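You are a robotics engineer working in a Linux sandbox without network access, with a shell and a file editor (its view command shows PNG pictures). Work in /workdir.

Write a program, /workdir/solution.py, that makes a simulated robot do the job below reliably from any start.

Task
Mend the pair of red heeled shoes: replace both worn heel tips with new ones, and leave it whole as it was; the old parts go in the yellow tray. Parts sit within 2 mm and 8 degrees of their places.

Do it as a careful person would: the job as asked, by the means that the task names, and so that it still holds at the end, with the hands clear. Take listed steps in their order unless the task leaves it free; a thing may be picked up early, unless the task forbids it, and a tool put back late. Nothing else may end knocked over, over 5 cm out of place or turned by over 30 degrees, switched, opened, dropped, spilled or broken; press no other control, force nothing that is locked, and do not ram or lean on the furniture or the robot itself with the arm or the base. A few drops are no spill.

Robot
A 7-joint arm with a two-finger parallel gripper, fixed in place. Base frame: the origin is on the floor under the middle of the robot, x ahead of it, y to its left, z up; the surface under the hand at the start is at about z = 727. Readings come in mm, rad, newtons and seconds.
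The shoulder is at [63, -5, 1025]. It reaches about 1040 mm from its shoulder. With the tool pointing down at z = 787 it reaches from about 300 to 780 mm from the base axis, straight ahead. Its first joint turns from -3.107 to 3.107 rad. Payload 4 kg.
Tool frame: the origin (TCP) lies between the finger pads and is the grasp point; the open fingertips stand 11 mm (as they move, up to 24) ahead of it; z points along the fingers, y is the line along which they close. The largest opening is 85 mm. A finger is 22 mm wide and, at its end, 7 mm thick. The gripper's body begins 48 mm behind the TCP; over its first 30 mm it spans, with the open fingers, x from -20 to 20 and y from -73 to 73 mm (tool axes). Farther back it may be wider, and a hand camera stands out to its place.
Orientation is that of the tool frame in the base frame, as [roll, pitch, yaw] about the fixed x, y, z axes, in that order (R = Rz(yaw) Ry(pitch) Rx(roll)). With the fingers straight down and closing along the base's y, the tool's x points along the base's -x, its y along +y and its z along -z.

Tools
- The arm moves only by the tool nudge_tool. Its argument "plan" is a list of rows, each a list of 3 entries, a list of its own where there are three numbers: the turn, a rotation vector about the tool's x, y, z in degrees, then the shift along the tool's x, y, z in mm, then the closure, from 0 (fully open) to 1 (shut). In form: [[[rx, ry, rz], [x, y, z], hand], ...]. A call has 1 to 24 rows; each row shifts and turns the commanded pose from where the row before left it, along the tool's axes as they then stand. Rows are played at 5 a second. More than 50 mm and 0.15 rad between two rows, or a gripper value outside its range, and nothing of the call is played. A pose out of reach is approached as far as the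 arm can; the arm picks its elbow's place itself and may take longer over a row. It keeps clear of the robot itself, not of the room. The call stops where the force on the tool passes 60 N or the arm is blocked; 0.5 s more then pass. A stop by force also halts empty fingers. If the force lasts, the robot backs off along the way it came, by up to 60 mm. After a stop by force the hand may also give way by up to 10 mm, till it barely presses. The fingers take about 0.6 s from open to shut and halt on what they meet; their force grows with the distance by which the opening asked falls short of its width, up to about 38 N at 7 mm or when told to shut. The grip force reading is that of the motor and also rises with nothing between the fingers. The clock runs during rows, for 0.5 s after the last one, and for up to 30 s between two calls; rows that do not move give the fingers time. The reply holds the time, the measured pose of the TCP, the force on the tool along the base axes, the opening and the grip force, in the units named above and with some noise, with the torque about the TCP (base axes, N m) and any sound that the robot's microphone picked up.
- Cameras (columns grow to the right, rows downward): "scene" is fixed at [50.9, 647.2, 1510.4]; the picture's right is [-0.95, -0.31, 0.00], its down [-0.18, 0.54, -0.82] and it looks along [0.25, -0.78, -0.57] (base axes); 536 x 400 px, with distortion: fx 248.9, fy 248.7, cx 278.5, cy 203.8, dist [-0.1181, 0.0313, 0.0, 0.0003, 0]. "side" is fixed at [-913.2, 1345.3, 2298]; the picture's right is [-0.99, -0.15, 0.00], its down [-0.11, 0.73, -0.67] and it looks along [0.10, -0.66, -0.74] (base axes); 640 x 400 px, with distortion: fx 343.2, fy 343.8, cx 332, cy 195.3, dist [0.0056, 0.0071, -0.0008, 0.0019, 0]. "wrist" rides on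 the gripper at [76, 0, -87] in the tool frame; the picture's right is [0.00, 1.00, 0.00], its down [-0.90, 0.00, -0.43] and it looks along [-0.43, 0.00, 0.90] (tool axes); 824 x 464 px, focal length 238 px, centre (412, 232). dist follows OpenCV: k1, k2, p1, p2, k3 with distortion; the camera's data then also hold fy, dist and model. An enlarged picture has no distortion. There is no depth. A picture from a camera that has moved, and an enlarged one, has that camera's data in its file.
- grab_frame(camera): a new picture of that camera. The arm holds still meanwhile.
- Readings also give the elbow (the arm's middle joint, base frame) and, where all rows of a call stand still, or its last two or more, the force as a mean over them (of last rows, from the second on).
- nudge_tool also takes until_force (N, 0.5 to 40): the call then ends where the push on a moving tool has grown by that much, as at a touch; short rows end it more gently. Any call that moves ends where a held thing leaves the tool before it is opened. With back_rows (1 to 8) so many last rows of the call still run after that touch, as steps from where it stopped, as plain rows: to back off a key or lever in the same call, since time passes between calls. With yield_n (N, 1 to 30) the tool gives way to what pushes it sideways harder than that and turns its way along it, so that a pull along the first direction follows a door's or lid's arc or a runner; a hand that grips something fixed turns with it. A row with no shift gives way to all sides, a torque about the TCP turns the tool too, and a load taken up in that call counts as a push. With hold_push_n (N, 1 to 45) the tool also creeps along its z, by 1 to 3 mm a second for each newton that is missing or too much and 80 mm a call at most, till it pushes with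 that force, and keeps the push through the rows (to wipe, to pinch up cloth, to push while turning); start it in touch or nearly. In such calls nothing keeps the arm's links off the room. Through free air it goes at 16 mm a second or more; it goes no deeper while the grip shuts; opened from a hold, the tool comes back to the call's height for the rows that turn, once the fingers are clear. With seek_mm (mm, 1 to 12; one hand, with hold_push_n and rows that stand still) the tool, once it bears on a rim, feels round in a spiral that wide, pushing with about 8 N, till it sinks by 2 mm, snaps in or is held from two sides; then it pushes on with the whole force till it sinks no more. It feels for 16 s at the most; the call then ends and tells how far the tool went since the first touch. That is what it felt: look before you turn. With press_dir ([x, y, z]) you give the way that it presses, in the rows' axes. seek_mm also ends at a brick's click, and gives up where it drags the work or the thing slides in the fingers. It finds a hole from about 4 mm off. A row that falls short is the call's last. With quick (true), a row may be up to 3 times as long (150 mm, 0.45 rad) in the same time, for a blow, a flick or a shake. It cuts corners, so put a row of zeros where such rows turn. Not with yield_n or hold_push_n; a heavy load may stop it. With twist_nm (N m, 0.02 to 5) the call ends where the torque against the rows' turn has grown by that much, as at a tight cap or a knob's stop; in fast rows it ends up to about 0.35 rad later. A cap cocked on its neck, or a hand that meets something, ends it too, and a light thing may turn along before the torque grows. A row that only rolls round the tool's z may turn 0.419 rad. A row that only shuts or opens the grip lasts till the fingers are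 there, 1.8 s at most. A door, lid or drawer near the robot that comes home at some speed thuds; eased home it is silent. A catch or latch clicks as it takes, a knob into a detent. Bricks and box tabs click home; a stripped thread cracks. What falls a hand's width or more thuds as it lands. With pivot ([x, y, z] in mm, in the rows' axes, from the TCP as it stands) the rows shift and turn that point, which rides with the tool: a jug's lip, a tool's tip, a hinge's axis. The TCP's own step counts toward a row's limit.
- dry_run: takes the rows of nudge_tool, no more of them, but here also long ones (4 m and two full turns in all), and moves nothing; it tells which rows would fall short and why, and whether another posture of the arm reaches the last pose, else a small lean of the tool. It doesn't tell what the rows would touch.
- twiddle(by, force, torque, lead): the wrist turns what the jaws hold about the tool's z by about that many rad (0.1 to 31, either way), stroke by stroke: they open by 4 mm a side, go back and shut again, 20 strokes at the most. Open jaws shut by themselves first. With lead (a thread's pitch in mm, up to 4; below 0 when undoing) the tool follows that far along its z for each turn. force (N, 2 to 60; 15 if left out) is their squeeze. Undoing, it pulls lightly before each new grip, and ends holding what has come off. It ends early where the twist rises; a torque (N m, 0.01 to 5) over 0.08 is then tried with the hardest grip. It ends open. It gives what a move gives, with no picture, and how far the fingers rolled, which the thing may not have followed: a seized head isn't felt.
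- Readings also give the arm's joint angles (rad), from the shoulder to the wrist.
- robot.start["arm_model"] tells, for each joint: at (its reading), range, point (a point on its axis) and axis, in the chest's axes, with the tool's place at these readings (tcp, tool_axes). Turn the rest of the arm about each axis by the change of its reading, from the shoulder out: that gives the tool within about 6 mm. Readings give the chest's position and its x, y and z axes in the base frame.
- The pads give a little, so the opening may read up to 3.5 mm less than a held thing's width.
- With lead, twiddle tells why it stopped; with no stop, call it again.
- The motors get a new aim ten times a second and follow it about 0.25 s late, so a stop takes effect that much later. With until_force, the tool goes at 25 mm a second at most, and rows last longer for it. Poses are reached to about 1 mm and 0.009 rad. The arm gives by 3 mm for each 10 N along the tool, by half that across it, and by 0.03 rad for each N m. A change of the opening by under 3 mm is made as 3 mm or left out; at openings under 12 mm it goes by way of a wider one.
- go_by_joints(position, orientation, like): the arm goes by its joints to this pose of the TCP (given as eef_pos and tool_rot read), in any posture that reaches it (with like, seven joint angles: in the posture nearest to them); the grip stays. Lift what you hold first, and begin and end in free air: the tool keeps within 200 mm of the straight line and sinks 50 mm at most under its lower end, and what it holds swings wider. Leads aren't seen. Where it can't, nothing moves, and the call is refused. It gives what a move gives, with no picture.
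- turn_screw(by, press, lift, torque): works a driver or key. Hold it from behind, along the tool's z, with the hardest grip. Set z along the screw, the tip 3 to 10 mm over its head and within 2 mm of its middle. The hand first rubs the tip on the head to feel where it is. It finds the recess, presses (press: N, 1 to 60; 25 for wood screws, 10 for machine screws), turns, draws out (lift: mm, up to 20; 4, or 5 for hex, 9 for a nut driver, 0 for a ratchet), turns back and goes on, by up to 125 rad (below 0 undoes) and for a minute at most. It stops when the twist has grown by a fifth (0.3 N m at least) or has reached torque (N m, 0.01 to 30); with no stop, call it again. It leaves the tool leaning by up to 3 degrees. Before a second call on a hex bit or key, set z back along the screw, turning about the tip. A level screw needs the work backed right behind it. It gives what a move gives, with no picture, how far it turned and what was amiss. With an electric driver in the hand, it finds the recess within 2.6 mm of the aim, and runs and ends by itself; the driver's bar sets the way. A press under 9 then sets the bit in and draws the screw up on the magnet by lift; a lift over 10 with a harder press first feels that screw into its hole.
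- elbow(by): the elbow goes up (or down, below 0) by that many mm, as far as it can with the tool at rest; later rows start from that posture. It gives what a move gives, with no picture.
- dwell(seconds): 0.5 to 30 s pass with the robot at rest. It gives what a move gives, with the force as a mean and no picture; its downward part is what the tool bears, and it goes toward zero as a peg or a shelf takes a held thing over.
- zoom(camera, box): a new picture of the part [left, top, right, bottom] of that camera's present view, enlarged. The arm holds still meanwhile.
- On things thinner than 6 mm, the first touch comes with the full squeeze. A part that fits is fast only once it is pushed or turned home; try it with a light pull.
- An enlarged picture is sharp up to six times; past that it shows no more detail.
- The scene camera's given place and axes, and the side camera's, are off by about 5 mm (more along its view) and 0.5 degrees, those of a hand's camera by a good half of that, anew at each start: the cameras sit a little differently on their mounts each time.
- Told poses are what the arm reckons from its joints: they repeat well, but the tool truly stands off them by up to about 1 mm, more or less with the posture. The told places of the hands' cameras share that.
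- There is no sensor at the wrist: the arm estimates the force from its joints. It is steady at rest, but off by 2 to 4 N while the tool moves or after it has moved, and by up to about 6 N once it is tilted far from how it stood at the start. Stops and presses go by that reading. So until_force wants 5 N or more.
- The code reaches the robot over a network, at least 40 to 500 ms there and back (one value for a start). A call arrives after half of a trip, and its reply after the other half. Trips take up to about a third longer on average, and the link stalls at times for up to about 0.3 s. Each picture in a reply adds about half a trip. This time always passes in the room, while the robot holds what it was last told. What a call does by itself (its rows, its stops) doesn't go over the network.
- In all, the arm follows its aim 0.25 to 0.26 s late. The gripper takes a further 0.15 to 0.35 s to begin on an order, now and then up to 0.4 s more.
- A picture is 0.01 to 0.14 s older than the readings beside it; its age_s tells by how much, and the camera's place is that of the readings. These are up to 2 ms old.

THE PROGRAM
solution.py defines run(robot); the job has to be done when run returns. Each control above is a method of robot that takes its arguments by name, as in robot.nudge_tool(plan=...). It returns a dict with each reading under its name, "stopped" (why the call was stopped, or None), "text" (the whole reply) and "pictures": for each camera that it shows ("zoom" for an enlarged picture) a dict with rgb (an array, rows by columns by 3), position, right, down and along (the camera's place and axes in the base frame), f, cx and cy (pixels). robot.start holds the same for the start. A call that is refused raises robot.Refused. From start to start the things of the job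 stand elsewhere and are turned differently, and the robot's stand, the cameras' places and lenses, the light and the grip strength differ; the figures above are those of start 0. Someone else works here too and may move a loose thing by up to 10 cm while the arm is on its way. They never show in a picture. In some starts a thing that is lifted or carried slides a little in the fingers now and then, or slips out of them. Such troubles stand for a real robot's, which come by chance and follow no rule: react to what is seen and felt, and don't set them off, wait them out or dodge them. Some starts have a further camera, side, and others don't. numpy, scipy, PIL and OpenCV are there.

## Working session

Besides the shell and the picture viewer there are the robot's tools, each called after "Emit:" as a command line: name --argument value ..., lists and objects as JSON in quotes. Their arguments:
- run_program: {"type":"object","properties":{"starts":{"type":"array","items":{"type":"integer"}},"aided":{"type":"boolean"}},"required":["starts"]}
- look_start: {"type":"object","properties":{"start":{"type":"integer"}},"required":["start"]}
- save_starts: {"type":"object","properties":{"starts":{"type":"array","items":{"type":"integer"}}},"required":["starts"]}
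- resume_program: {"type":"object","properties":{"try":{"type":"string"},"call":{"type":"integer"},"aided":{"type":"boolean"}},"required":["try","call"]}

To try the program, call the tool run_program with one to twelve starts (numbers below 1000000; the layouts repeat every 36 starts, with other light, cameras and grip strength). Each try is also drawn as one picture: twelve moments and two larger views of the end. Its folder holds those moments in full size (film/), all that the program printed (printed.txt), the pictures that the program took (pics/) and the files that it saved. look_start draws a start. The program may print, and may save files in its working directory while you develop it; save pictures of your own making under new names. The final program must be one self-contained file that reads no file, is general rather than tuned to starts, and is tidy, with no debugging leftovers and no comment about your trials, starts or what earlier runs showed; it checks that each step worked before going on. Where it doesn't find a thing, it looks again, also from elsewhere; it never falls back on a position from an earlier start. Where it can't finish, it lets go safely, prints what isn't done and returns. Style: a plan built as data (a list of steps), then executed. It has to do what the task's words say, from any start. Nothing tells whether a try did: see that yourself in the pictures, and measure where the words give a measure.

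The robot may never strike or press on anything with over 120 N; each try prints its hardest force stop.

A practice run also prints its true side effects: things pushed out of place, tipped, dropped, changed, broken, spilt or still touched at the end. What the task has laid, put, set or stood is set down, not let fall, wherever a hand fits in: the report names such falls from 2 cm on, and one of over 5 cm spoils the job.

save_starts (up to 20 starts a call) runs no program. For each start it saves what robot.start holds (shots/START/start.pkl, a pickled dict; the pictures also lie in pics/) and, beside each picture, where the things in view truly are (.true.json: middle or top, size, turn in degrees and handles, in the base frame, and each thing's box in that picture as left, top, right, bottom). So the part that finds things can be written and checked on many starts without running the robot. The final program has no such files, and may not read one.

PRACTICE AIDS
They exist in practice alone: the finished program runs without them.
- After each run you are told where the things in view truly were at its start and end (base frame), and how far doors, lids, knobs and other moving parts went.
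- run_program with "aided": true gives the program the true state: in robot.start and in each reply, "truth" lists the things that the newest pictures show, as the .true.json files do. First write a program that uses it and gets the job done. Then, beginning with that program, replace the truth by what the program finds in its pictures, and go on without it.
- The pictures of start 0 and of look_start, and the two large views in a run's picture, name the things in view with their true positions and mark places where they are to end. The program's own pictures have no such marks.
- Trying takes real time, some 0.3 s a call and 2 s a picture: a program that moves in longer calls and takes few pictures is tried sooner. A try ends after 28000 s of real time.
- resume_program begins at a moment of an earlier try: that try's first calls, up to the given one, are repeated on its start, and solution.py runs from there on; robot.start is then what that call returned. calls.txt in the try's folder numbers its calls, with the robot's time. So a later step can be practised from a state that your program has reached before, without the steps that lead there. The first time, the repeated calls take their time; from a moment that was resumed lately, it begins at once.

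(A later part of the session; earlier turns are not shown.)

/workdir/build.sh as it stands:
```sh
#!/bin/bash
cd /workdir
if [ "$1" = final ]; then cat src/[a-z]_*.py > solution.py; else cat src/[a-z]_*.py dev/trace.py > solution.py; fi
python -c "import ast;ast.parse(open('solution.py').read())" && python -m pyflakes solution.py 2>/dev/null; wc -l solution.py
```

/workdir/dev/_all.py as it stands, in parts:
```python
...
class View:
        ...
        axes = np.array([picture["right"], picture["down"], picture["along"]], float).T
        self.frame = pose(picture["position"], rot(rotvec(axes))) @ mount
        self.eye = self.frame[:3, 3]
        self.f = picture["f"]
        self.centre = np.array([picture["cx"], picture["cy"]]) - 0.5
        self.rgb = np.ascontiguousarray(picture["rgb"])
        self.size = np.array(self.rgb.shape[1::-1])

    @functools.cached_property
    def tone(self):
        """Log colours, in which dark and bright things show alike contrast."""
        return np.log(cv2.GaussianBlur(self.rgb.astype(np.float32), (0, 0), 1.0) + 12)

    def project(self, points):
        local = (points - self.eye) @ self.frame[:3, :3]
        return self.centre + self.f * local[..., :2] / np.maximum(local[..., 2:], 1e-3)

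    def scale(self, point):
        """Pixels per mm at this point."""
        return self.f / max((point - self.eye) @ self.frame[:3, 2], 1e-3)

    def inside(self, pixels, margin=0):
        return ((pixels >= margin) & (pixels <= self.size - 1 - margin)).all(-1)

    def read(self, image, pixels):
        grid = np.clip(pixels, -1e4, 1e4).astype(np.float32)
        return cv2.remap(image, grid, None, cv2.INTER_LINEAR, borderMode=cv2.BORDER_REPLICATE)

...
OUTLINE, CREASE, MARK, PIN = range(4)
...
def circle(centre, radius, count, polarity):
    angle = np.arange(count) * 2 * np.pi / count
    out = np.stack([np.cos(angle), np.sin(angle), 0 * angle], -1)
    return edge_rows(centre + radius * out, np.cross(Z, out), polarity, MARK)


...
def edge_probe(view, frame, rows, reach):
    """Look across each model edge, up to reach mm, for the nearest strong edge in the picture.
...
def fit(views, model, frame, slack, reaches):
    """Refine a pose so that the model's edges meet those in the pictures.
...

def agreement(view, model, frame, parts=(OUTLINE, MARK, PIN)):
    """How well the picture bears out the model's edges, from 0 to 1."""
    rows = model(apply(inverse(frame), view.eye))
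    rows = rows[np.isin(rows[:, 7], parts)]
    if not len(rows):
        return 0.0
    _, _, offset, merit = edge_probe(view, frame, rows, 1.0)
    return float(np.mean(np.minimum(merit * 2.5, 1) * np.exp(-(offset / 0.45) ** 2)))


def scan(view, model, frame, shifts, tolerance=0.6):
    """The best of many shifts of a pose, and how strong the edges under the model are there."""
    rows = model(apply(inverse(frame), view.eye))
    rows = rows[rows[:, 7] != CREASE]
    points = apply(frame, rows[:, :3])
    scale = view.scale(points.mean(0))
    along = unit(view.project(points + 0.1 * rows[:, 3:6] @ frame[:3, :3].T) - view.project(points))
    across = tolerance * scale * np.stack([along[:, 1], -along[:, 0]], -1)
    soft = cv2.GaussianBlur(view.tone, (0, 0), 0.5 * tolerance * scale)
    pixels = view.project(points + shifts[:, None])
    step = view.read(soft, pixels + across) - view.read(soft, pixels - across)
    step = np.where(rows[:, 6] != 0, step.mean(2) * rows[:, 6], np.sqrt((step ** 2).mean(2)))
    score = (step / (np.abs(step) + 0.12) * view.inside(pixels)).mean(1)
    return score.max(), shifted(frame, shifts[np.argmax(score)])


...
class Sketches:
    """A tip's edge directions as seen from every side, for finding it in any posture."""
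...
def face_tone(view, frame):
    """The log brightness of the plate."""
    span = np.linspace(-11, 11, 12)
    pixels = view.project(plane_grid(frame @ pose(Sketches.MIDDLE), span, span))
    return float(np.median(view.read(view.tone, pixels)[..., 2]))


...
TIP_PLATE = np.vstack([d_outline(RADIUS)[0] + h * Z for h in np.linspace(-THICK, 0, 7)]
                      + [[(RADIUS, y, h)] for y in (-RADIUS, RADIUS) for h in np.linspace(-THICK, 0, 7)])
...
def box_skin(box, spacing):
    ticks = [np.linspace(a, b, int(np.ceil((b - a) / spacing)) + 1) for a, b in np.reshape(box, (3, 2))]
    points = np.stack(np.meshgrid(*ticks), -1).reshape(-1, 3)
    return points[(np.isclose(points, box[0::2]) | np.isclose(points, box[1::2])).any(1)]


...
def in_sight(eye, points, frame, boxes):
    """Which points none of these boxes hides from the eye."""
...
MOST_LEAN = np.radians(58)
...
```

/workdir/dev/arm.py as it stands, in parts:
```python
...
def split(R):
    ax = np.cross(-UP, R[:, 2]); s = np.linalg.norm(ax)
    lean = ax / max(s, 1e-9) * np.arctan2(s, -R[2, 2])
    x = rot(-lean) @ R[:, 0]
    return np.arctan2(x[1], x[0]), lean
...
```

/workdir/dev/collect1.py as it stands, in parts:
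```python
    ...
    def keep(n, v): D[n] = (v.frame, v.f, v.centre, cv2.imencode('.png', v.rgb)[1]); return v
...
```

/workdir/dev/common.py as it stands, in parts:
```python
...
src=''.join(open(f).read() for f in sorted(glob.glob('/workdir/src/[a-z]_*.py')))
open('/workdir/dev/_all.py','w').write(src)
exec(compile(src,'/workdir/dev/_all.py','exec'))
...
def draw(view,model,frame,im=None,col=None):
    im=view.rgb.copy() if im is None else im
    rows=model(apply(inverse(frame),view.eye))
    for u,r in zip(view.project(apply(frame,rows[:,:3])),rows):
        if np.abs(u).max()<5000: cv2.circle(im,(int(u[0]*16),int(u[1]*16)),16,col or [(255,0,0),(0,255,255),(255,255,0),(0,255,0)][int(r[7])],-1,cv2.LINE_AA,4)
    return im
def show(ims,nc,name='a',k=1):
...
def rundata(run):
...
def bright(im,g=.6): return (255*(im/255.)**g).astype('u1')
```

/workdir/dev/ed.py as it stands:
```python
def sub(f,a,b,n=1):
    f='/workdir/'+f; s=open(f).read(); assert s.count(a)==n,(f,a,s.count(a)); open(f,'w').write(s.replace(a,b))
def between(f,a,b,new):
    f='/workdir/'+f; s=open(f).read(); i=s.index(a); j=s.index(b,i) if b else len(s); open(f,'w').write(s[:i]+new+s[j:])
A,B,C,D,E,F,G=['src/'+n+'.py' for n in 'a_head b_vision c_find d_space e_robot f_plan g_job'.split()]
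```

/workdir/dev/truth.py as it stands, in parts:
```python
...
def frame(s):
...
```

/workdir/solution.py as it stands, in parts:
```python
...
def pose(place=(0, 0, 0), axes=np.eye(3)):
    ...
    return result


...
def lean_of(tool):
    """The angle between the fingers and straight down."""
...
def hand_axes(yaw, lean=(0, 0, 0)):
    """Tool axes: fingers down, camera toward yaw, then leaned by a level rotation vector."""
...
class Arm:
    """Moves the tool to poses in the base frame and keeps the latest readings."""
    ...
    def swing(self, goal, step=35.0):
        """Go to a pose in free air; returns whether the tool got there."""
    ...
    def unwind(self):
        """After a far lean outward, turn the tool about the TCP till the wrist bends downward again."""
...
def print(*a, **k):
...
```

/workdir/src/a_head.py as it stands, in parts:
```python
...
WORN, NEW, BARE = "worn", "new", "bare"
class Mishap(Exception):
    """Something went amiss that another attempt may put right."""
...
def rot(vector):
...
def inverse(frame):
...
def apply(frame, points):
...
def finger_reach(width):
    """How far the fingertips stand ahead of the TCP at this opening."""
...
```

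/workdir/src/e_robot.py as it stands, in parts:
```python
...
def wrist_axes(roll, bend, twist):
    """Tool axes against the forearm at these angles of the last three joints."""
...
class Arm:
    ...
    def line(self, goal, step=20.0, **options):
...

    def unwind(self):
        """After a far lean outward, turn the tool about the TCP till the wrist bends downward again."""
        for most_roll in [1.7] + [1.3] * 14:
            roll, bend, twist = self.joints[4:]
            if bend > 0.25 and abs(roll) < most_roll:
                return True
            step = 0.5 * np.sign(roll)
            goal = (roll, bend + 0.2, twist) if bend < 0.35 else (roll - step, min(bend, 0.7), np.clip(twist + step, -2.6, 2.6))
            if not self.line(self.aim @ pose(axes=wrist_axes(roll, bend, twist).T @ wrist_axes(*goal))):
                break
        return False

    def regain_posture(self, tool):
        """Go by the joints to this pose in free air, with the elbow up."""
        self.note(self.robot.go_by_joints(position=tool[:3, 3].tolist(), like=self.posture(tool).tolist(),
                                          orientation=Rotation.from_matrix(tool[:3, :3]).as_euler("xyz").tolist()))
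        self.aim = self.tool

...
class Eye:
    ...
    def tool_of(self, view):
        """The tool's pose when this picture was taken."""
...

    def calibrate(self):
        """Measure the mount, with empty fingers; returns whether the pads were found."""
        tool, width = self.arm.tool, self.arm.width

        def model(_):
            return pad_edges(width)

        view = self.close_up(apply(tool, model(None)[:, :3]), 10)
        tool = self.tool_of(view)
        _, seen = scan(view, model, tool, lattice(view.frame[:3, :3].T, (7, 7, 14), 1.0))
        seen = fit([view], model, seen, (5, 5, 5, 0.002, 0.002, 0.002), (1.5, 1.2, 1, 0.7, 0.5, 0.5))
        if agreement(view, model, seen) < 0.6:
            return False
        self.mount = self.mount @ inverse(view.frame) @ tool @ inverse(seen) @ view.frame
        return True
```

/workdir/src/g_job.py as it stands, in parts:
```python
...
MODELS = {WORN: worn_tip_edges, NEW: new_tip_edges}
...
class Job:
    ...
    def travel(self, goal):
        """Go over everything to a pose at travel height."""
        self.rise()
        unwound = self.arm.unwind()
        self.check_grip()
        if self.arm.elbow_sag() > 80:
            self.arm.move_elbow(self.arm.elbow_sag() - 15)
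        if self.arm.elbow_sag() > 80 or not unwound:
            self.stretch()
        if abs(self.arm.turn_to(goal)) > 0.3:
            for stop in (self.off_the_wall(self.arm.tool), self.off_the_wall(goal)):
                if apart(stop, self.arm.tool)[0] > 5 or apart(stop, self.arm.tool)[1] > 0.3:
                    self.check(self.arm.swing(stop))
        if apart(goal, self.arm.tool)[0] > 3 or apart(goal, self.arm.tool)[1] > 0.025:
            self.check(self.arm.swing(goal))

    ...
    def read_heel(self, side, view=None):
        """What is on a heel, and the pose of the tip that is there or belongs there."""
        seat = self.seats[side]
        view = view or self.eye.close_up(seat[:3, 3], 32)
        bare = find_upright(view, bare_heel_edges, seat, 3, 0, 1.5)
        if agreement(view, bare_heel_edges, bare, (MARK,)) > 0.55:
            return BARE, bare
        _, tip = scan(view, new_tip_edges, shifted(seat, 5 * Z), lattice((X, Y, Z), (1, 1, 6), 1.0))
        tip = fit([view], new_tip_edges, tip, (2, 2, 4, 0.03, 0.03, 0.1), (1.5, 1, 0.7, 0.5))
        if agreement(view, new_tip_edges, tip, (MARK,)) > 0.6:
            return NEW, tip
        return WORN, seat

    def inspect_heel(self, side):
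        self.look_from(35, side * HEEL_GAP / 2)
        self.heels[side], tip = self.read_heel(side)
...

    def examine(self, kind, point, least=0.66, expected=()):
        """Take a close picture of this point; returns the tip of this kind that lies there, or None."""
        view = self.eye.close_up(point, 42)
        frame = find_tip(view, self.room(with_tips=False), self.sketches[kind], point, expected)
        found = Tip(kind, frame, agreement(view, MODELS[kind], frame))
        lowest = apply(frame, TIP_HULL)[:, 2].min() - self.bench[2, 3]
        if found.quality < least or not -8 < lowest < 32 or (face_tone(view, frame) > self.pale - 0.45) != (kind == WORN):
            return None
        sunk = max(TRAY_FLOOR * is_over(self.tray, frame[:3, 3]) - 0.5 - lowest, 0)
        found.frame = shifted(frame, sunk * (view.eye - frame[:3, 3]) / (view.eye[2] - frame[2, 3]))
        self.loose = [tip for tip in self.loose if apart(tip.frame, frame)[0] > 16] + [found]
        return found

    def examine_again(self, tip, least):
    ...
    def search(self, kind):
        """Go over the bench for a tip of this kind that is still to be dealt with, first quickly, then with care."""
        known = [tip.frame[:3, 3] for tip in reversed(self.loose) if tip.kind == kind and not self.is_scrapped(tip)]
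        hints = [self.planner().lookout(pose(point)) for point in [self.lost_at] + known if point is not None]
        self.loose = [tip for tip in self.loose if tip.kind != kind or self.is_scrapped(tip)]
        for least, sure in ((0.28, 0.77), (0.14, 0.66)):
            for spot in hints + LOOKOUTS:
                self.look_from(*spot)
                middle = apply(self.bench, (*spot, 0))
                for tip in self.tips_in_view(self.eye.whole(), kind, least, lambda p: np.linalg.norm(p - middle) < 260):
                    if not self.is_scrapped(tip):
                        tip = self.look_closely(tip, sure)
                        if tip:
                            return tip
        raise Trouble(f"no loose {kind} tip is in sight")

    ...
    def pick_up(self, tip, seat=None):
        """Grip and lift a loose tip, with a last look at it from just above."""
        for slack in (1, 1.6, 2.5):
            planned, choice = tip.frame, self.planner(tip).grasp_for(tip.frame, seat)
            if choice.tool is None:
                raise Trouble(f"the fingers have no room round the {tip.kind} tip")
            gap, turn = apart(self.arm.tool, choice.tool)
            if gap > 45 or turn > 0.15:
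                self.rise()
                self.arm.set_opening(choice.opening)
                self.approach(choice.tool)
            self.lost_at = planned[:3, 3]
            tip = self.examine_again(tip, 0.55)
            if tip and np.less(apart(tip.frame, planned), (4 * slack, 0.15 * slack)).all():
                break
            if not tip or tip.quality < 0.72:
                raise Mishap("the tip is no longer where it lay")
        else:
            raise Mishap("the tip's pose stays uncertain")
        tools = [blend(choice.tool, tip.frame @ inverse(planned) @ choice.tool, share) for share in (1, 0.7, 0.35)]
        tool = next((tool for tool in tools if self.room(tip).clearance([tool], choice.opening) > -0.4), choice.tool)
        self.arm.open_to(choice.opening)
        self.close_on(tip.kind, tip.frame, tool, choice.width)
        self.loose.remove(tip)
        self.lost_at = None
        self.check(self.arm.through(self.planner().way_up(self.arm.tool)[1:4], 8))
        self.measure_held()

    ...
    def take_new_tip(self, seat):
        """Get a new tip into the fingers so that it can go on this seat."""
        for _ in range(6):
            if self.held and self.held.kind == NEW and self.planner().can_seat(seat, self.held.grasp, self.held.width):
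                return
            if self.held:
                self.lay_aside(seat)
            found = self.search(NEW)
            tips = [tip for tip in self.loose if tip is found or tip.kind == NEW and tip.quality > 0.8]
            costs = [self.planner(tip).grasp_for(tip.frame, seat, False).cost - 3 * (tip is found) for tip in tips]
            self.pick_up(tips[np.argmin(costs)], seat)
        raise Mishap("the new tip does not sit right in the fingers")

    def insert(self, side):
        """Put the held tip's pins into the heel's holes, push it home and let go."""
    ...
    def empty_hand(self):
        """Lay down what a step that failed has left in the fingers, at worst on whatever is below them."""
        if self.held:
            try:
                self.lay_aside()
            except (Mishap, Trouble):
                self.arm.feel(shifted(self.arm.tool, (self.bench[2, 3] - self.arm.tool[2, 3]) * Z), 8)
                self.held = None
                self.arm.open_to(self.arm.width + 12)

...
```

```bash
cd /workdir && for r in runs/031_*; do echo $r; grep -h " AT \|UNWIND\|MISHAP\|stretch\|ELBOW" $r/log.txt | sed 's/  */ /g' | cut -c1-210; done
```

```text
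runs/031_start0
 20 27.8 AT <[ 27.3 241.4 40. ] [-158. -21. -34.]> [0.85, 0.81, 0.0, 1.87, 1.56, 0.27, -2.8] [1.11, 0.82, 0.39, 1.88, 0.2, 0.04, -1.55] (1.41, 0.00)
 25 39.4 AT <[ 42.6 210.6 40. ] [168. -32. 45.]> [0.74, 0.8, 0.0, 1.99, 2.49, 0.27, -2.43] [1.0, 0.8, 0.39, 2.0, 0.4, -0.2, -0.45] (0.51, 0.00)
 30 53.5 AT <[-74.2 230.6 40. ] [-179. 38. -95.]> [0.49, 0.8, 0.0, 2.11, -1.81, 0.57, -0.35] [0.32, 0.79, -0.23, 2.11, -1.79, 0.4, -0.33] (0.72, 0.00)
 37 73.1 AT <[131.5 182.3 40. ] [-177. 41. -177.]> [0.74, 0.91, 0.0, 1.77, 1.82, 0.45, 0.78] [0.64, 0.9, -0.15, 1.77, 1.8, 0.55, 0.87] (0.72, 0.00)
 46 97.7 AT <[179.5 240. 40. ] [-172. 21. -147.]> [0.64, 1.0, 0.0, 1.25, 0.28, 0.55, 2.9] [0.37, 1.08, -0.59, 1.23, 1.01, 0.77, 2.46] (0.91, 0.00)
 53 119.4 AT <[-53.7 242.8 40. ] [ 168. 29. -141.]> [0.66, 0.75, 0.0, 2.1, -2.18, 0.32, -0.85] [0.12, 0.92, -0.78, 2.08, -1.06, -0.32, -1.76] (1.04, 0.00)
 58 133.3 AT <[ 2.4 207. 40. ] [168. -31. 22.]> [0.93, 0.8, 0.0, 1.95, 1.56, 0.44, -2.02] [1.29, 0.83, 0.53, 1.97, 0.89, 0.1, -1.48] (0.60, 0.00)
 63 145.2 AT <[ 26.3 213.9 40. ] [173. -25. 67.]> [0.6, 0.77, 0.0, 1.9, -1.28, 0.14, 1.84] [0.43, 0.77, -0.24, 1.89, 0.21, 0.07, 0.42] (1.06, 0.00)
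 68 159.3 AT <[-46.8 256.7 40. ] [158. -32. 99.]> [0.66, 0.8, 0.0, 2.16, -2.55, 0.51, -2.75] [0.39, 0.82, -0.37, 2.15, 0.15, -0.38, 0.94] (0.39, 0.00)
 70 163.6 UNWIND True 1 [0.18, 0.43, -0.66, 2.06, 0.12, 0.11, 0.84] -> [0.24, 0.47, -0.64, 1.85, 0.13, 0.48, 0.83] lean 27
 74 173.7 AT <[-20.7 262.8 40. ] [-159. -28. 22.]> [0.65, 0.79, 0.0, 2.03, -2.25, 0.34, 2.09] [0.33, 0.83, -0.46, 2.01, -0.19, -0.18, 0.17] (0.45, 0.00)
 80 187.7 AT <[115.5 247.7 40. ] [169. -39. 72.]> [0.49, 0.91, 0.0, 1.75, -1.99, 0.35, 2.67] [0.18, 0.96, -0.48, 1.74, 0.15, -0.09, 0.75] (0.84, 0.00)
 88 207.5 AT <[141.2 226.2 40. ] [165. 27. 170.]> [0.64, 0.9, 0.0, 1.62, 0.84, 0.15, 1.64] [0.53, 0.89, -0.18, 1.62, 1.16, 0.26, 1.4] (0.89, 0.00)
 96 229.4 AT <[-81.2 181.5 40. ] [162. 30. 165.]> [0.96, 0.74, 0.0, 2.34, 2.51, 0.55, -0.44] [0.68, 0.76, -0.38, 2.33, 2.23, 0.71, -0.08] (0.65, 0.01)
103 246.5 AT <[ 65.4 254.9 40. ] [-178. -26. 37.]> [0.66, 0.84, 0.0, 1.72, -0.4, 0.14, 0.44] [0.6, 0.82, -0.1, 1.72, 0.08, 0.15, -0.0] (0.69, 0.00)
runs/031_start11
 21 33.2 AT <[132.2 287.1 40. ] [148. -44. 102.]> [0.35, 1.24, 0.0, 1.02, -1.35, 0.63, 2.37] [0.16, 1.28, -0.46, 1.0, -0.75, 0.43, 2.1] (0.59, 0.01)
 27 51.0 AT <[-51.6 248.9 40. ] [ 176. 45. -121.]> [0.39, 0.94, 0.0, 1.72, -1.72, 0.56, -0.79] [0.63, 0.95, 0.39, 1.74, -1.8, 0.83, -0.89] (0.71, 0.01)
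 32 68.3 AT <[-81.9 106.6 40. ] [-162. 41. -118.]> [0.29, 0.83, 0.0, 2.16, -2.63, 0.64, 0.24] [0.69, 0.88, 0.58, 2.18, -2.34, 0.89, -0.27] (0.29, 0.00)
 34 74.4 UNWIND True 1 [0.7, 0.4, 0.52, 2.1, -1.72, 0.49, -0.83] -> [0.88, 0.48, 0.78, 1.87, -1.08, 0.71, -1.58] lean 32
 39 90.3 AT <[ -7. 163.9 40. ] [176. 42. 164.]> [0.72, 0.92, 0.0, 1.71, 1.66, 0.5, 0.74] [1.1, 0.98, 0.62, 1.72, 0.91, 0.08, 1.24] (0.41, 0.00)
 46 107.5 AT <[131.9 215.2 40. ] [-170. -20. 21.]> [0.41, 1.23, 0.0, 0.67, -0.24, 0.91, 0.2] [0.48, 1.23, 0.25, 0.67, -0.52, 0.96, 0.3] (0.70, 0.00)
 53 125.3 AT <[-16.6 230.2 40. ] [ 175. 26. -162.]> [0.58, 0.89, 0.0, 1.54, -0.05, 0.25, 3.04] [0.47, 0.88, -0.2, 1.54, 0.48, 0.29, 2.6] (1.02, 0.00)
 59 145.5 AT <[-89.7 64. 40. ] [150. -2. 143.]> [0.15, 0.77, 0.0, 1.91, -1.32, 0.43, -2.62] [-0.23, 0.85, -0.56, 1.9, -0.16, 0.17, 2.64] (0.41, 0.01)
 64 160.2 AT <[-76.2 -27.7 40. ] [-179. -31. -33.]> [0.44, 0.77, 0.0, 1.95, 1.44, 0.42, -2.26] [0.86, 0.82, 0.62, 1.96, -0.09, 0.11, -0.86] (0.66, 0.00)
 69 174.1 AT <[-88.6 105.3 40. ] [156. -4. 119.]> [0.36, 0.74, 0.0, 1.9, -0.96, 0.2, 2.73] [0.18, 0.75, -0.26, 1.88, 0.04, 0.14, 1.79] (0.14, 0.00)
 74 190.3 AT <[-87.8 58.5 40. ] [-162. 21. -102.]> [0.24, 0.73, 0.0, 1.98, -1.56, 0.22, -0.47] [0.4, 0.72, 0.23, 1.98, -1.52, 0.36, -0.56] (0.65, 0.00)
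 79 204.0 AT <[-56.3 201.2 40. ] [173. -39. 23.]> [0.7, 0.84, 0.0, 1.91, 2.4, 0.36, -2.58] [0.95, 0.85, 0.39, 1.92, -0.03, -0.22, -0.29] (0.80, 0.00)
 81 208.4 UNWIND True 1 [1.03, 0.52, 0.47, 1.81, 0.01, 0.21, -0.24] -> [0.98, 0.57, 0.44, 1.57, -0.01, 0.58, -0.22] lean 29
 86 220.6 AT <[ -85.1 -116.3 40. ] [179. 20. 159.]> [0.1, 0.71, 0.0, 1.94, 0.6, 0.19, 2.21] [0.11, 0.69, 0.01, 1.93, 0.52, 0.21, 2.29] (0.53, 0.00)
 92 238.0 AT <[-83.7 185.8 40. ] [-175. -51. 56.]> [0.24, 0.94, 0.0, 1.96, -2.0, 0.77, 2.78] [-0.43, 1.34, -1.11, 1.93, -0.83, -0.27, 2.12] (0.61, 0.00)
 97 252.5 AT <[-89.2 256.5 40. ] [-159. 3. -39.]> [0.59, 0.85, 0.0, 1.57, -0.44, 0.44, -0.8] [0.73, 0.84, 0.23, 1.58, -0.74, 0.53, -0.57] (0.34, 0.00)
```

```bash
cd /workdir && ./build.sh final && cat >> solution.py <<'EOF'


def run(robot):
    np.set_printoptions(precision=2, suppress=True)
    arm = Arm(robot); arm.closure = 1.0
    arm.hand = 309.5
    note = arm.note
    def n2(r): note(r); print(arm.joints, round(np.degrees(lean_of(arm.tool))), arm.tool[:3, 3], arm.stopped)
    arm.note = n2
    print(arm.unwind())
    print(arm.swing(pose((560, 150, 960), hand_axes(0.2))))
EOF
```

```text
1695 solution.py
```

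Emit:
resume_program --try "027_start47" --call 120

```text
start 47: the program ran to its end; ended at 250 s after 4 calls; force stops 0; side effects: ht tip1 is still touched; picture: runs/032_start47/film.png
truly, at the start (base frame, mm): black heel tip middle [576.0, 321.0, 745.0], turned -58.0 degrees; black heel tip middle [600.0, 109.0, 746.0], turned -155.0 degrees; worn heel tip middle [662.0, 93.0, 875.0], turned 6.0 degrees; worn heel tip middle [652.0, 196.0, 875.0], turned 6.0 degrees; scrap top [699.0, -52.0, 740.0], turned -84.0 degrees; blue centre cleat middle [570.0, 454.0, 754.0], turned -84.0 degrees; short orange stud middle [566.0, 500.0, 756.0], turned -84.0 degrees
truly, at the end (base frame, mm): black heel tip middle [652.0, 196.0, 875.0], turned 6.0 degrees; black heel tip middle [564.0, 151.0, 944.0], turned 101.0 degrees; worn heel tip middle [727.0, -49.0, 750.0], turned 6.0 degrees; worn heel tip middle [668.0, -56.0, 750.0], turned 6.0 degrees; scrap top [699.0, -52.0, 740.0], turned -84.0 degrees; yellow tray middle [699.0, -52.0, 750.0], turned -84.0 degrees; blue centre cleat middle [570.0, 454.0, 754.0], turned -84.0 degrees; short orange stud middle [566.0, 500.0, 756.0], turned -84.0 degrees; short orange stud middle [561.0, 546.0, 756.0], turned -84.0 degrees
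[0.145, 0.443, -0.517, 1.986, 1.414, 0.602, 1.689] 41 [582.9 177.9 950.3] None
[-0.099, 0.572, -0.822, 1.712, 0.935, 0.862, 2.354] 25 [582.9 177.7 950.1] None
True
[0.136, 0.565, -0.297, 1.405, 0.215, 1.138, 0.302] 4 [565.  154.6 958. ] None
[0.192, 0.579, -0.168, 1.353, 0.098, 1.216, -0.164] 0 [560.1 149.9 959.8] None
True
```

Emit:
resume_program --try "027_start47" --call 121

```text
start 47: the program ran to its end; ended at 266 s after 17 calls; force stops 0; side effects: ht tip1 is still touched; picture: runs/033_start47/film.png
truly, at the start (base frame, mm): black heel tip middle [576.0, 321.0, 745.0], turned -58.0 degrees; black heel tip middle [600.0, 109.0, 746.0], turned -155.0 degrees; worn heel tip middle [662.0, 93.0, 875.0], turned 6.0 degrees; worn heel tip middle [652.0, 196.0, 875.0], turned 6.0 degrees; scrap top [699.0, -52.0, 740.0], turned -84.0 degrees; blue centre cleat middle [570.0, 454.0, 754.0], turned -84.0 degrees; short orange stud middle [566.0, 500.0, 756.0], turned -84.0 degrees
truly, at the end (base frame, mm): black heel tip middle [652.0, 196.0, 875.0], turned 6.0 degrees; black heel tip middle [569.0, 152.0, 944.0], turned 102.0 degrees; worn heel tip middle [727.0, -49.0, 750.0], turned 6.0 degrees; worn heel tip middle [668.0, -56.0, 750.0], turned 6.0 degrees; scrap top [699.0, -52.0, 740.0], turned -84.0 degrees; yellow tray middle [699.0, -52.0, 750.0], turned -84.0 degrees; blue centre cleat middle [570.0, 454.0, 754.0], turned -84.0 degrees; short orange stud middle [566.0, 500.0, 756.0], turned -84.0 degrees; short orange stud middle [561.0, 546.0, 756.0], turned -84.0 degrees
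[0.159, -0.332, -0.08, 2.531, 3.072, 0.082, 0.091] 59 [ 430.9   88.7 1077. ] None
[0.155, -0.33, -0.084, 2.524, 3.07, 0.079, 0.091] 59 [ 432.3   89.2 1078.5] None
[0.133, -0.332, -0.106, 2.532, 3.058, 0.096, 0.087] 59 [ 432.2   89.1 1079.2] None
[0.127, -0.333, -0.117, 2.527, 3.054, 0.091, 0.087] 59 [ 432.6   90.2 1080.7] None
[0.12, -0.332, -0.12, 2.531, 3.054, 0.105, 0.091] 60 [ 433.6   89.6 1081.6] None
[0.115, -0.332, -0.129, 2.525, 3.051, 0.099, 0.091] 60 [ 434.    90.4 1082.5] None
[0.106, -0.333, -0.136, 2.531, 3.049, 0.112, 0.094] 60 [ 433.9   90.  1083.6] None
[0.12, -0.33, -0.124, 2.531, 3.049, 0.119, 0.091] 61 [ 435.2   90.9 1084.2] None
[0.122, -0.332, -0.12, 2.529, 3.051, 0.113, 0.091] 61 [ 435.3   90.8 1085.5] None
[0.108, -0.332, -0.14, 2.532, 3.046, 0.126, 0.094] 61 [ 435.3   91.7 1086. ] None
[0.11, -0.332, -0.134, 2.529, 3.046, 0.122, 0.094] 61 [ 436.5   91.6 1087. ] None
[0.087, -0.333, -0.161, 2.531, 3.037, 0.127, 0.098] 61 [ 436.5   91.2 1088.3] None
[0.086, -0.332, -0.162, 2.524, 3.037, 0.124, 0.098] 61 [ 437.7   92.2 1089.8] None
[0.094, -0.332, -0.155, 2.534, 3.037, 0.147, 0.096] 62 [ 437.4   92.3 1090.2] None
[0.091, -0.33, -0.159, 2.529, 3.035, 0.143, 0.098] 62 [ 438.9   92.8 1091.4] None
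False
[-2.007, -0.625, -1.717, 1.728, 2.32, -1.117, -1.599] 17 [527.1 133.3 996.2] None
[-2.269, -0.935, -1.735, 1.323, 2.225, -1.588, -2.543] 0 [560.8 149.8 960.3] None
True
```

```bash
cd /workdir/dev && cat > /tmp/e4.py <<'EOF'
import sys; sys.path.insert(0,'/workdir/dev')
from ed import *
between(E,"    def unwind(self):","    def regain_posture",'''    def unwind(self):
        """After a far lean outward, turn the tool about the TCP till the wrist bends downward again."""
        for most_roll in [1.7] + [1.3] * 7:
            roll, bend, twist = self.joints[4:]
            if bend > 0.25 and abs(roll) < most_roll:
                return
            step = 0.5 * np.sign(roll)
            rolled = (roll - step, min(bend, 0.7), np.clip(twist + step, -2.6, 2.6))
            goal = wrist_axes(*rolled) if bend > 0.35 else wrist_axes(roll, bend + 0.2, twist)
            tool = self.aim @ pose(axes=wrist_axes(roll, bend, twist).T @ goal)
            if lean_of(tool) > MOST_LEAN + 0.1 or not self.line(tool):
                return

''')
sub(G,"        unwound = self.arm.unwind()\n","        self.arm.unwind()\n")
sub(G," or not unwound:",":")
sub(G,"except (Mishap, Trouble):","except (Mishap, Trouble, self.arm.robot.Refused):")
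sub(G,"bare_heel_edges, bare, (MARK,)) > 0.55:","bare_heel_edges, bare, (MARK,)) > 0.41:")
sub(G,"""            return NEW, tip
        return WORN, seat
""","""            return NEW, tip
        if face_tone(view, seat) > self.pale - 0.3:
            return WORN, seat
        raise Mishap("the picture does not show what is on the heel")
""")
sub(D,'''@functools.cache
def hand_skin(width):
    """Groups of points on the hand, in the tool's frame, each with the margin that it must keep."""
    face, end = width / 2, finger_reach(width)
    knuckle = min(68, 54 + 0.5 * width)
    pad = box_skin((-11, 11, face, face + 7, end - 24, end), 4)
    links = np.vstack([box_skin(box, 10) for box in (
        (-8, 8, face + 7, face + 13, end - 40, end - 11), (-14, 14, face, face + 18, end - 48, end - 36),
        (-19.5, 19.5, face - 4, face + 32, end - 62, end - 44), (-19.5, 19.5, 20, knuckle, -88, -58),
        (-19.5, 19.5, face, (face + 32 + knuckle) / 2, -58, end - 62))])
''','''def finger_boxes(width):
    """The pad and the links of one finger, in the tool's frame."""
    face, end = width / 2, finger_reach(width)
    knuckle = min(68, 54 + 0.5 * width)
    return [(-11, 11, face, face + 7, end - 24, end), (-8, 8, face + 7, face + 13, end - 40, end - 11),
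            (-14, 14, face, face + 18, end - 48, end - 36), (-19.5, 19.5, face - 4, face + 32, end - 62, end - 44),
            (-19.5, 19.5, 20, knuckle, -88, -58), (-19.5, 19.5, face, (face + 32 + knuckle) / 2, -58, end - 62)]


@functools.cache
def hand_skin(width):
    """Groups of points on the hand, in the tool's frame, each with the margin that it must keep."""
    pad = box_skin(finger_boxes(width)[0], 4)
    links = np.vstack([box_skin(box, 10) for box in finger_boxes(width)[1:]])
''')
sub(E,'''    def calibrate(self):''','''    def hidden_share(self, view, points):
        """The share of these points that lie behind the fingers."""
        fingers = [self.tool_of(view) @ pose(axes=rot(turn * Z)) for turn in (0, np.pi)]
        return sum(1 - in_sight(view.eye, points, finger, finger_boxes(self.arm.width)).mean() for finger in fingers)

    def calibrate(self):''')
EOF
python /tmp/e4.py; cat > v4.py <<'EOF'
from common import *
import re
R=[]
for r in sorted(glob.glob('/workdir/runs/019_*')+glob.glob('/workdir/runs/02[0-7]*')):
    run=os.path.basename(r)
    try: D=rundata(run)
    except Exception as e: continue
    s=open(r+'/log.txt').read()
    for k,p,e,a,t,res in re.findall(r'^ *(\d+) +[\d.]+ +find_tip <\[([^\]]*)\] \[([^\]]*)\]> agree ([\d.]+) tone ([\d.]+)\n.*-> (\w+)',s,re.M):
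        v=D['views'].get(int(k))
        if v is None: continue
        F=D['bench']@pose(np.array(p.split(),float),Rotation.from_euler('xyz',np.array(e.split(),float),degrees=True).as_matrix())
        h=sum(1-in_sight(v.eye,apply(F,TIP_PLATE),v.tool@pose(axes=rot(t_*Z)),finger_boxes(v.width)).mean() for t_ in (0,np.pi))
        R.append((round(h,2),run,k,a,t,res))
print(len(R)); [print(r) for r in sorted(R)[::-1][:14]]
EOF
python v4.py
```

```text
1070
(np.float64(0.06), '026_start16', '53', '0.37', '4.28', 'None')
(np.float64(0.04), '022_start28', '128', '0.49', '3.92', 'None')
(np.float64(0.04), '020_start6', '73', '0.34', '4.18', 'None')
(np.float64(0.0), '027_start47', '98', '0.74', '3.41', 'Tip')
(np.float64(0.0), '027_start47', '94', '0.73', '3.40', 'Tip')
(np.float64(0.0), '027_start47', '89', '0.93', '4.16', 'Tip')
(np.float64(0.0), '027_start47', '87', '0.95', '4.14', 'Tip')
(np.float64(0.0), '027_start47', '67', '0.93', '3.99', 'Tip')
(np.float64(0.0), '027_start47', '63', '0.94', '4.12', 'Tip')
(np.float64(0.0), '027_start47', '61', '0.94', '4.08', 'Tip')
(np.float64(0.0), '027_start47', '58', '0.95', '4.97', 'Tip')
(np.float64(0.0), '027_start47', '57', '0.96', '4.91', 'Tip')
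(np.float64(0.0), '027_start47', '37', '0.95', '4.98', 'Tip')
(np.float64(0.0), '027_start47', '114', '0.82', '3.96', 'Tip')
```

```bash
cd /workdir/dev && cat > v5.py <<'EOF'
from common import *
import re
def fits(run):
    D=rundata(run); s=open(f'/workdir/runs/{run}/log.txt').read(); out={}
    for k,p,e,a,t,kind,res in re.findall(r'^ *(\d+) +[\d.]+ +find_tip <\[([^\]]*)\] \[([^\]]*)\]> agree ([\d.]+) tone ([\d.]+)\n.*examine (\w+).*-> (\w+)',s,re.M):
        if int(k) in D['views']: out[int(k)]=(D['views'][int(k)],D['bench']@pose(np.array(p.split(),float),Rotation.from_euler('xyz',np.array(e.split(),float),degrees=True).as_matrix()),float(a),kind,res)
    return out
if __name__=='__main__':
    ims=[]
    for run,k in (('027_start47',94),('027_start47',98),('027_start46',137),('027_start44',68)):
        v,F,*_=fits(run)[k]; ims.append(draw(v,new_tip_edges,F,bright(v.rgb)))
    show(ims,2,'a',.75)
EOF
python v5.py
```

```text
(no output)
```

View /workdir/v/a.png

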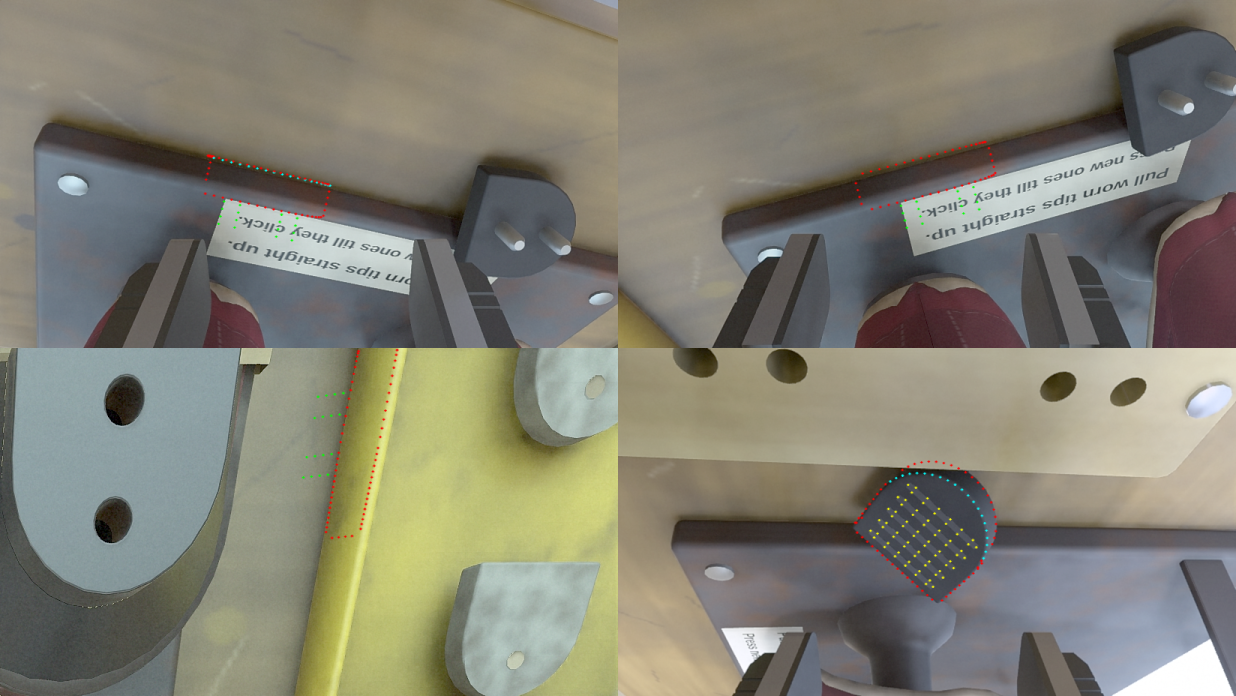

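```bash
cd /workdir/dev && python - <<'EOF'
from ed import *
between(E,"    def hidden_share(","    def calibrate(","")
between(D,"def finger_boxes(width):","    body = np.vstack",'''@functools.cache
def hand_skin(width):
    """Groups of points on the hand, in the tool's frame, each with the margin that it must keep."""
    face, end = width / 2, finger_reach(width)
    knuckle = min(68, 54 + 0.5 * width)
    pad = box_skin((-11, 11, face, face + 7, end - 24, end), 4)
    links = np.vstack([box_skin(box, 10) for box in (
        (-8, 8, face + 7, face + 13, end - 40, end - 11), (-14, 14, face, face + 18, end - 48, end - 36),
        (-19.5, 19.5, face - 4, face + 32, end - 62, end - 44), (-19.5, 19.5, 20, knuckle, -88, -58),
        (-19.5, 19.5, face, (face + 32 + knuckle) / 2, -58, end - 62))])
''')
EOF
cat > v6.py <<'EOF'
from v5 import *
from scipy import linalg
R=[]
def weakest(view,model,frame):
    rows = model(apply(inverse(frame), view.eye)); rows=rows[rows[:,7]!=CREASE]
    _, n, offset, merit = edge_probe(view, frame, rows, 1.0)
    a=np.minimum(merit * 2.5, 1) * np.exp(-(offset / 0.45) ** 2)
    return linalg.eigvalsh((n*a[:,None]).T@n,n.T@n)[0]
for r in sorted(glob.glob('/workdir/runs/019_*')+glob.glob('/workdir/runs/02[0-7]*')):
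    run=os.path.basename(r)
    try: Fs=fits(run)
    except Exception as e: continue
    for k,(v,F,a,kind,res) in Fs.items():
        if a<.5: continue
        F=fit([v],MODELS[kind],F,(1,1,1,.02,.02,.02),(.7,.5))
        w=weakest(v,MODELS[kind],F)
        c=v.project(apply(F,Sketches.MIDDLE)); s=v.scale(F[:3,3])/2.4
        im=cv2.warpAffine(draw(v,MODELS[kind],F,bright(v.rgb)),np.array([[1/s,0,70-c[0]/s],[0,1/s,70-c[1]/s]]),(140,140),flags=cv2.INTER_AREA) if w<.72 else None
        R.append((w,a,run,k,kind,res,im))
R.sort(key=lambda r:r[0]); print(len(R),np.percentile([r[0] for r in R],[5,10,20,30,50]))
S=[r for r in R if .38<r[0]<.72]; print(len(S))
S=[S[i] for i in np.linspace(0,len(S)-1,min(len(S),54)).astype(int)]
for r in S: cv2.putText(r[6],f'{r[0]:.2f} {r[1]:.2f} {r[4][0]}',(2,14),0,.5,(255,255,255),1)
show([r[6] for r in S],9,'a')
EOF
python v6.py
```

```text
1036 [0.28 0.6  0.78 0.85 0.91]
57
```

View /workdir/v/a.png

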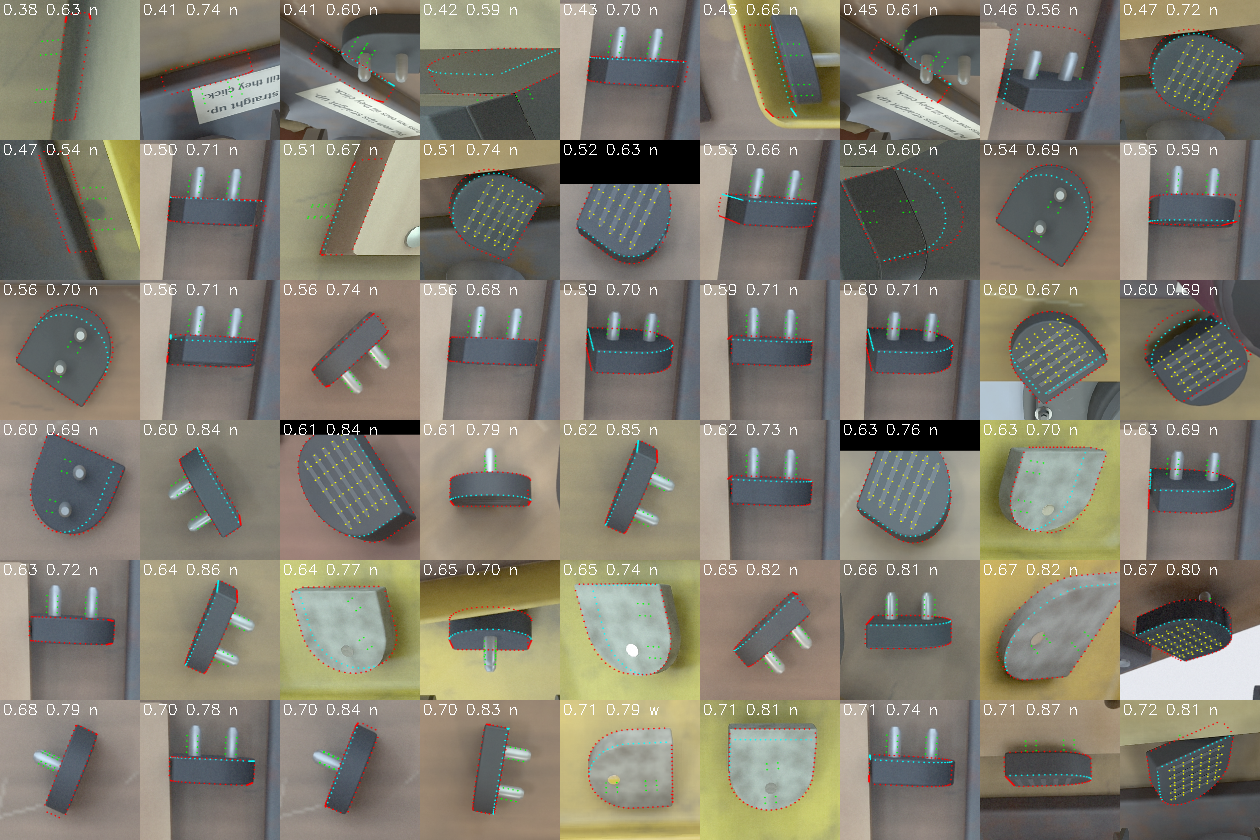

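```bash
cd /workdir/dev && python - <<'EOF'
from ed import *
between(B,"def agreement(","def scan(",'''def support(view, model, frame, parts=(OUTLINE, MARK, PIN)):
    """For each edge sample of these parts, its normal in the picture and how well the picture bears it out."""
    rows = model(apply(inverse(frame), view.eye))
    rows = rows[np.isin(rows[:, 7], parts)]
    if not len(rows):
        return np.eye(2), np.zeros(2)
    _, normal, offset, merit = edge_probe(view, frame, rows, 1.0)
    return normal, np.minimum(merit * 2.5, 1) * np.exp(-(offset / 0.45) ** 2)


def agreement(view, model, frame, parts=(OUTLINE, MARK, PIN)):
    """How well the picture bears out the model's edges, from 0 to 1."""
    return float(support(view, model, frame, parts)[1].mean())


def likeness(view, model, frame):
    """Agreement in which the weakest direction counts for half, so that two parallel lines do not pass for a tip."""
    normal, borne = support(view, model, frame)
    weights = (normal @ circle(0 * Z, 1, 24, 0)[:, :2].T) ** 2 + 1e-12
    return float(borne.mean() + (borne @ weights / weights.sum(0)).min()) / 2


''')
sub(G,"def examine(self, kind, point, least=0.66,","def examine(self, kind, point, least=0.6,")
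sub(G,"agreement(view, MODELS[kind], frame))","likeness(view, MODELS[kind], frame))")
sub(G,"((0.28, 0.77), (0.14, 0.66))","((0.28, 0.69), (0.14, 0.6))")
sub(G,"self.examine_again(tip, 0.55)","self.examine_again(tip, 0.5)")
sub(G,"tip.quality < 0.72","tip.quality < 0.69")
sub(G,"tip.quality > 0.8]","tip.quality > 0.75]")
EOF
cd .. && ./build.sh
```

```text
1821 solution.py
```

Emit:
run_program --starts '[47,36]'

```text
start 47: the program ran to its end; ended at 249 s after 135 calls; force stops 0; side effects: none; picture: runs/034_start47/film.png
truly, at the start (base frame, mm): black heel tip middle [576.0, 321.0, 745.0], turned -58.0 degrees; black heel tip middle [600.0, 109.0, 746.0], turned -155.0 degrees; worn heel tip middle [662.0, 93.0, 875.0], turned 6.0 degrees; worn heel tip middle [652.0, 196.0, 875.0], turned 6.0 degrees; scrap top [699.0, -52.0, 740.0], turned -84.0 degrees; blue centre cleat middle [570.0, 454.0, 754.0], turned -84.0 degrees; short orange stud middle [566.0, 500.0, 756.0], turned -84.0 degrees
truly, at the end (base frame, mm): black heel tip middle [652.0, 196.0, 875.0], turned 6.0 degrees; black heel tip middle [663.0, 93.0, 876.0], turned 6.0 degrees; worn heel tip middle [729.0, -49.0, 750.0], turned 6.0 degrees; worn heel tip middle [669.0, -56.0, 750.0], turned 6.0 degrees; scrap top [700.0, -52.0, 740.0], turned -84.0 degrees; yellow tray middle [700.0, -52.0, 750.0], turned -84.0 degrees; blue centre cleat middle [570.0, 454.0, 754.0], turned -84.0 degrees; short orange stud middle [566.0, 500.0, 756.0], turned -84.0 degrees
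Both heels have new tips, and the worn ones are in the yellow tray.

start 36: the program ran to its end; ended at 159 s after 113 calls; force stops 0; side effects: none; picture: runs/034_start36/film.png
truly, at the start (base frame, mm): black heel tip middle [481.0, 397.0, 737.0], turned -137.0 degrees; black heel tip middle [561.0, 347.0, 736.0], turned -11.0 degrees; worn heel tip middle [490.0, 86.0, 867.0], turned 3.0 degrees; worn heel tip middle [485.0, 190.0, 867.0], turned 3.0 degrees; scrap top [520.0, -60.0, 731.0], turned -87.0 degrees; yellow tray middle [520.0, -60.0, 741.0], turned -87.0 degrees
truly, at the end (base frame, mm): black heel tip middle [490.0, 86.0, 867.0], turned 3.0 degrees; black heel tip middle [485.0, 190.0, 867.0], turned 3.0 degrees; worn heel tip middle [549.0, -59.0, 741.0], turned 3.0 degrees; worn heel tip middle [491.0, -62.0, 741.0], turned 2.0 degrees; scrap top [520.0, -60.0, 731.0], turned -87.0 degrees; yellow tray middle [520.0, -60.0, 741.0], turned -87.0 degrees; blue centre cleat middle [416.0, 452.0, 745.0], turned -87.0 degrees; short orange stud middle [414.0, 498.0, 747.0], turned -87.0 degrees
Both heels have new tips, and the worn ones are in the yellow tray.
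```

```bash
cd /workdir && ./sm 034; ./lg 034_start47 "fit_new_tip -1" | head -40 | cut -c1-140; grep " ! " runs/034_start47/log.txt | sed 's/  */ /g' | cut -c1-150 | head -12
```

```text
36 snap 2 thud 0 press 0 lay 0 stretch 0 elbow 0 short 0 maxF 23.4 z ['149.', '149.5'] misfit 0.03 held []
47 snap 2 thud 0 press 0 lay 1 stretch 0 elbow 0 short 0 maxF 17.0 z ['149.3', '149.6'] misfit 0.02 held []
 83 139.7 fit_new_tip -1
 83 139.7 search new
 88 146.0 find_tip <[-60.3 -30.3 19.2] [ -0. 0. -161.]> agree 0.94 tone 4.23
 90 148.9 find_tip <[-60.5 -30. 19.2] [ -0. 0. -160.]> agree 0.93 tone 4.13
 91 148.9 grasp_for 10.93 46.00 <[-70.8 -33.7 34.7] [ 180. 20. -160.]> [11. 0. 15.2] lean 20 yaw -0 0.2s
 91 148.9 approach <[-70.8 -33.7 34.7] [ 180. 20. -160.]>
 95 161.5 find_tip <[-61.3 -29.7 20. ] [ 0. -1. -161.]> agree 0.92 tone 4.34
 98 167.5 held [-4.9 0. 18.8] [ 0.1 -20. -0. ] w 32.9
100 170.3 find_held moved (0.37, 0.01) agree 0.80
100 170.3 held [-4.9 0.1 18.4] [ -0.6 -19.7 -0.3] w 32.9
100 170.3 lay_aside <[ 0. -52. 149.8] [0. 0. 0.]>
100 170.3 place_on_bench 2.24 44.90 <[ -66.4 -331.6 37.2] [-179. 20. -155.]> 0.5s
102 177.0 find_held moved (0.07, 0.01) agree 0.81
102 177.0 held [-4.8 0.1 18.4] [ -0.9 -20.2 -0.1] w 32.9
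106 185.8 search new
109 191.5 find_tip <[ -56.6 -327.6 19. ] [ -1. 2. -155.]> agree 0.97 tone 4.25
110 191.5 find_tip <[ -56.6 -327.6 19.1] [ -1. 2. -155.]> agree 0.97 tone 4.18
111 191.5 grasp_for 0.00 46.00 <[ -59.7 -329.5 35.6] [ 179. 2. -155.]> [ 3. 0. 15.9] lean 0 yaw 0 0.0s
111 191.5 approach <[ -59.7 -329.5 35.6] [ 179. 2. -155.]>
114 202.5 find_tip <[ -57.1 -327. 19.4] [ 0. -0. -155.]> agree 0.93 tone 4.38
118 209.7 held [-3.3 0. 16.5] [-0. -0. 0.1] w 32.9
120 211.8 find_held moved (0.36, 0.02) agree 0.89
120 211.8 held [-3.1 -0. 16.2] [-0.4 -0.8 0.2] w 32.9
120 211.8 insert -1
123 220.7 read_heel -1 -> (bare, <[ -0.4 -52.3 149. ] [-0. -0. 0.]>)
124 220.7 find_held moved (0.56, 0.01) agree 0.90
124 220.7 held [-2.8 0.1 15.8] [-0.7 -0.9 0.4] w 32.9
126 234.5 SEEK ['mean force: [0.55, -0.37, 10.61]', 'the tool went since the first touch: [0.0, 0.4, -9.7]', 'heard: snap', 'stopped in row 
130 240.7 read_heel -1 -> (new, <[ -0.1 -51.9 149.6] [ 0. 1. -0.]>)
132 243.1 tray <[ 22. -200. 0.] [0. 0. 0.]> 1.0 0.518582
133 243.1 find_tip <[ 52. -199.9 21.8] [-0. 0. 0.]> agree 0.96 tone 5.08
134 243.1 find_tip <[ -9.5 -200.2 18.7] [1. 0. 0.]> agree 0.94 tone 5.02
134 243.1 count_in_tray 2 -> 2
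134 243.1 empty_hand
134 243.1 clear_hand
## Both heels have new tips, and the worn ones are in the yellow tray.
 23 34.4 ! None [] F [ 0.8 -0.7 -8. ] w 34.1 <[ 1.3 51.9 165.2] [180. -5. 0.]> aim z 0.30 
 24 35.6 ! None [] F [ -0.3 -0.9 -15. ] w 34.1 <[ 0.9 52.2 167.5] [180. -5. 0.]> aim z 2.50 
 25 37.6 ! None ['heard: pop'] F [1.8 0.2 0.3] w 34.1 <[ 0.2 51.5 176.6] [180. -5. 0.]> aim z -2.10 
 43 68.0 ! None [] F [ 4.1 2. -8.9] w 34.1 <[ 1. -51.8 165.6] [180. -5. -0.]> aim z -0.02 
 44 69.2 ! None [] F [ 4.3 2.1 -17. ] w 34.1 <[ 1.1 -51.8 166. ] [-180. -5. -0.]> aim z 4.08 
 45 71.3 ! None ['heard: pop'] F [ 1.1 1.3 -0.3] w 34.1 <[ -0.3 -52.5 176.7] [-180. -5. -0.]> aim z -2.12 
 79 131.8 ! stopped in row 3: it sank and bears again, or is held from two sides; the commanded pose i ['heard: snap'] F [-2.9 0.4 1.1] w 34.1 <[ 0.3 
126 234.5 ! stopped in row 3: it sank and bears again, or is held from two sides; the commanded pose i ['heard: snap'] F [-1.4 0. 0.9] w 34.1 <[ 2.7 -
```

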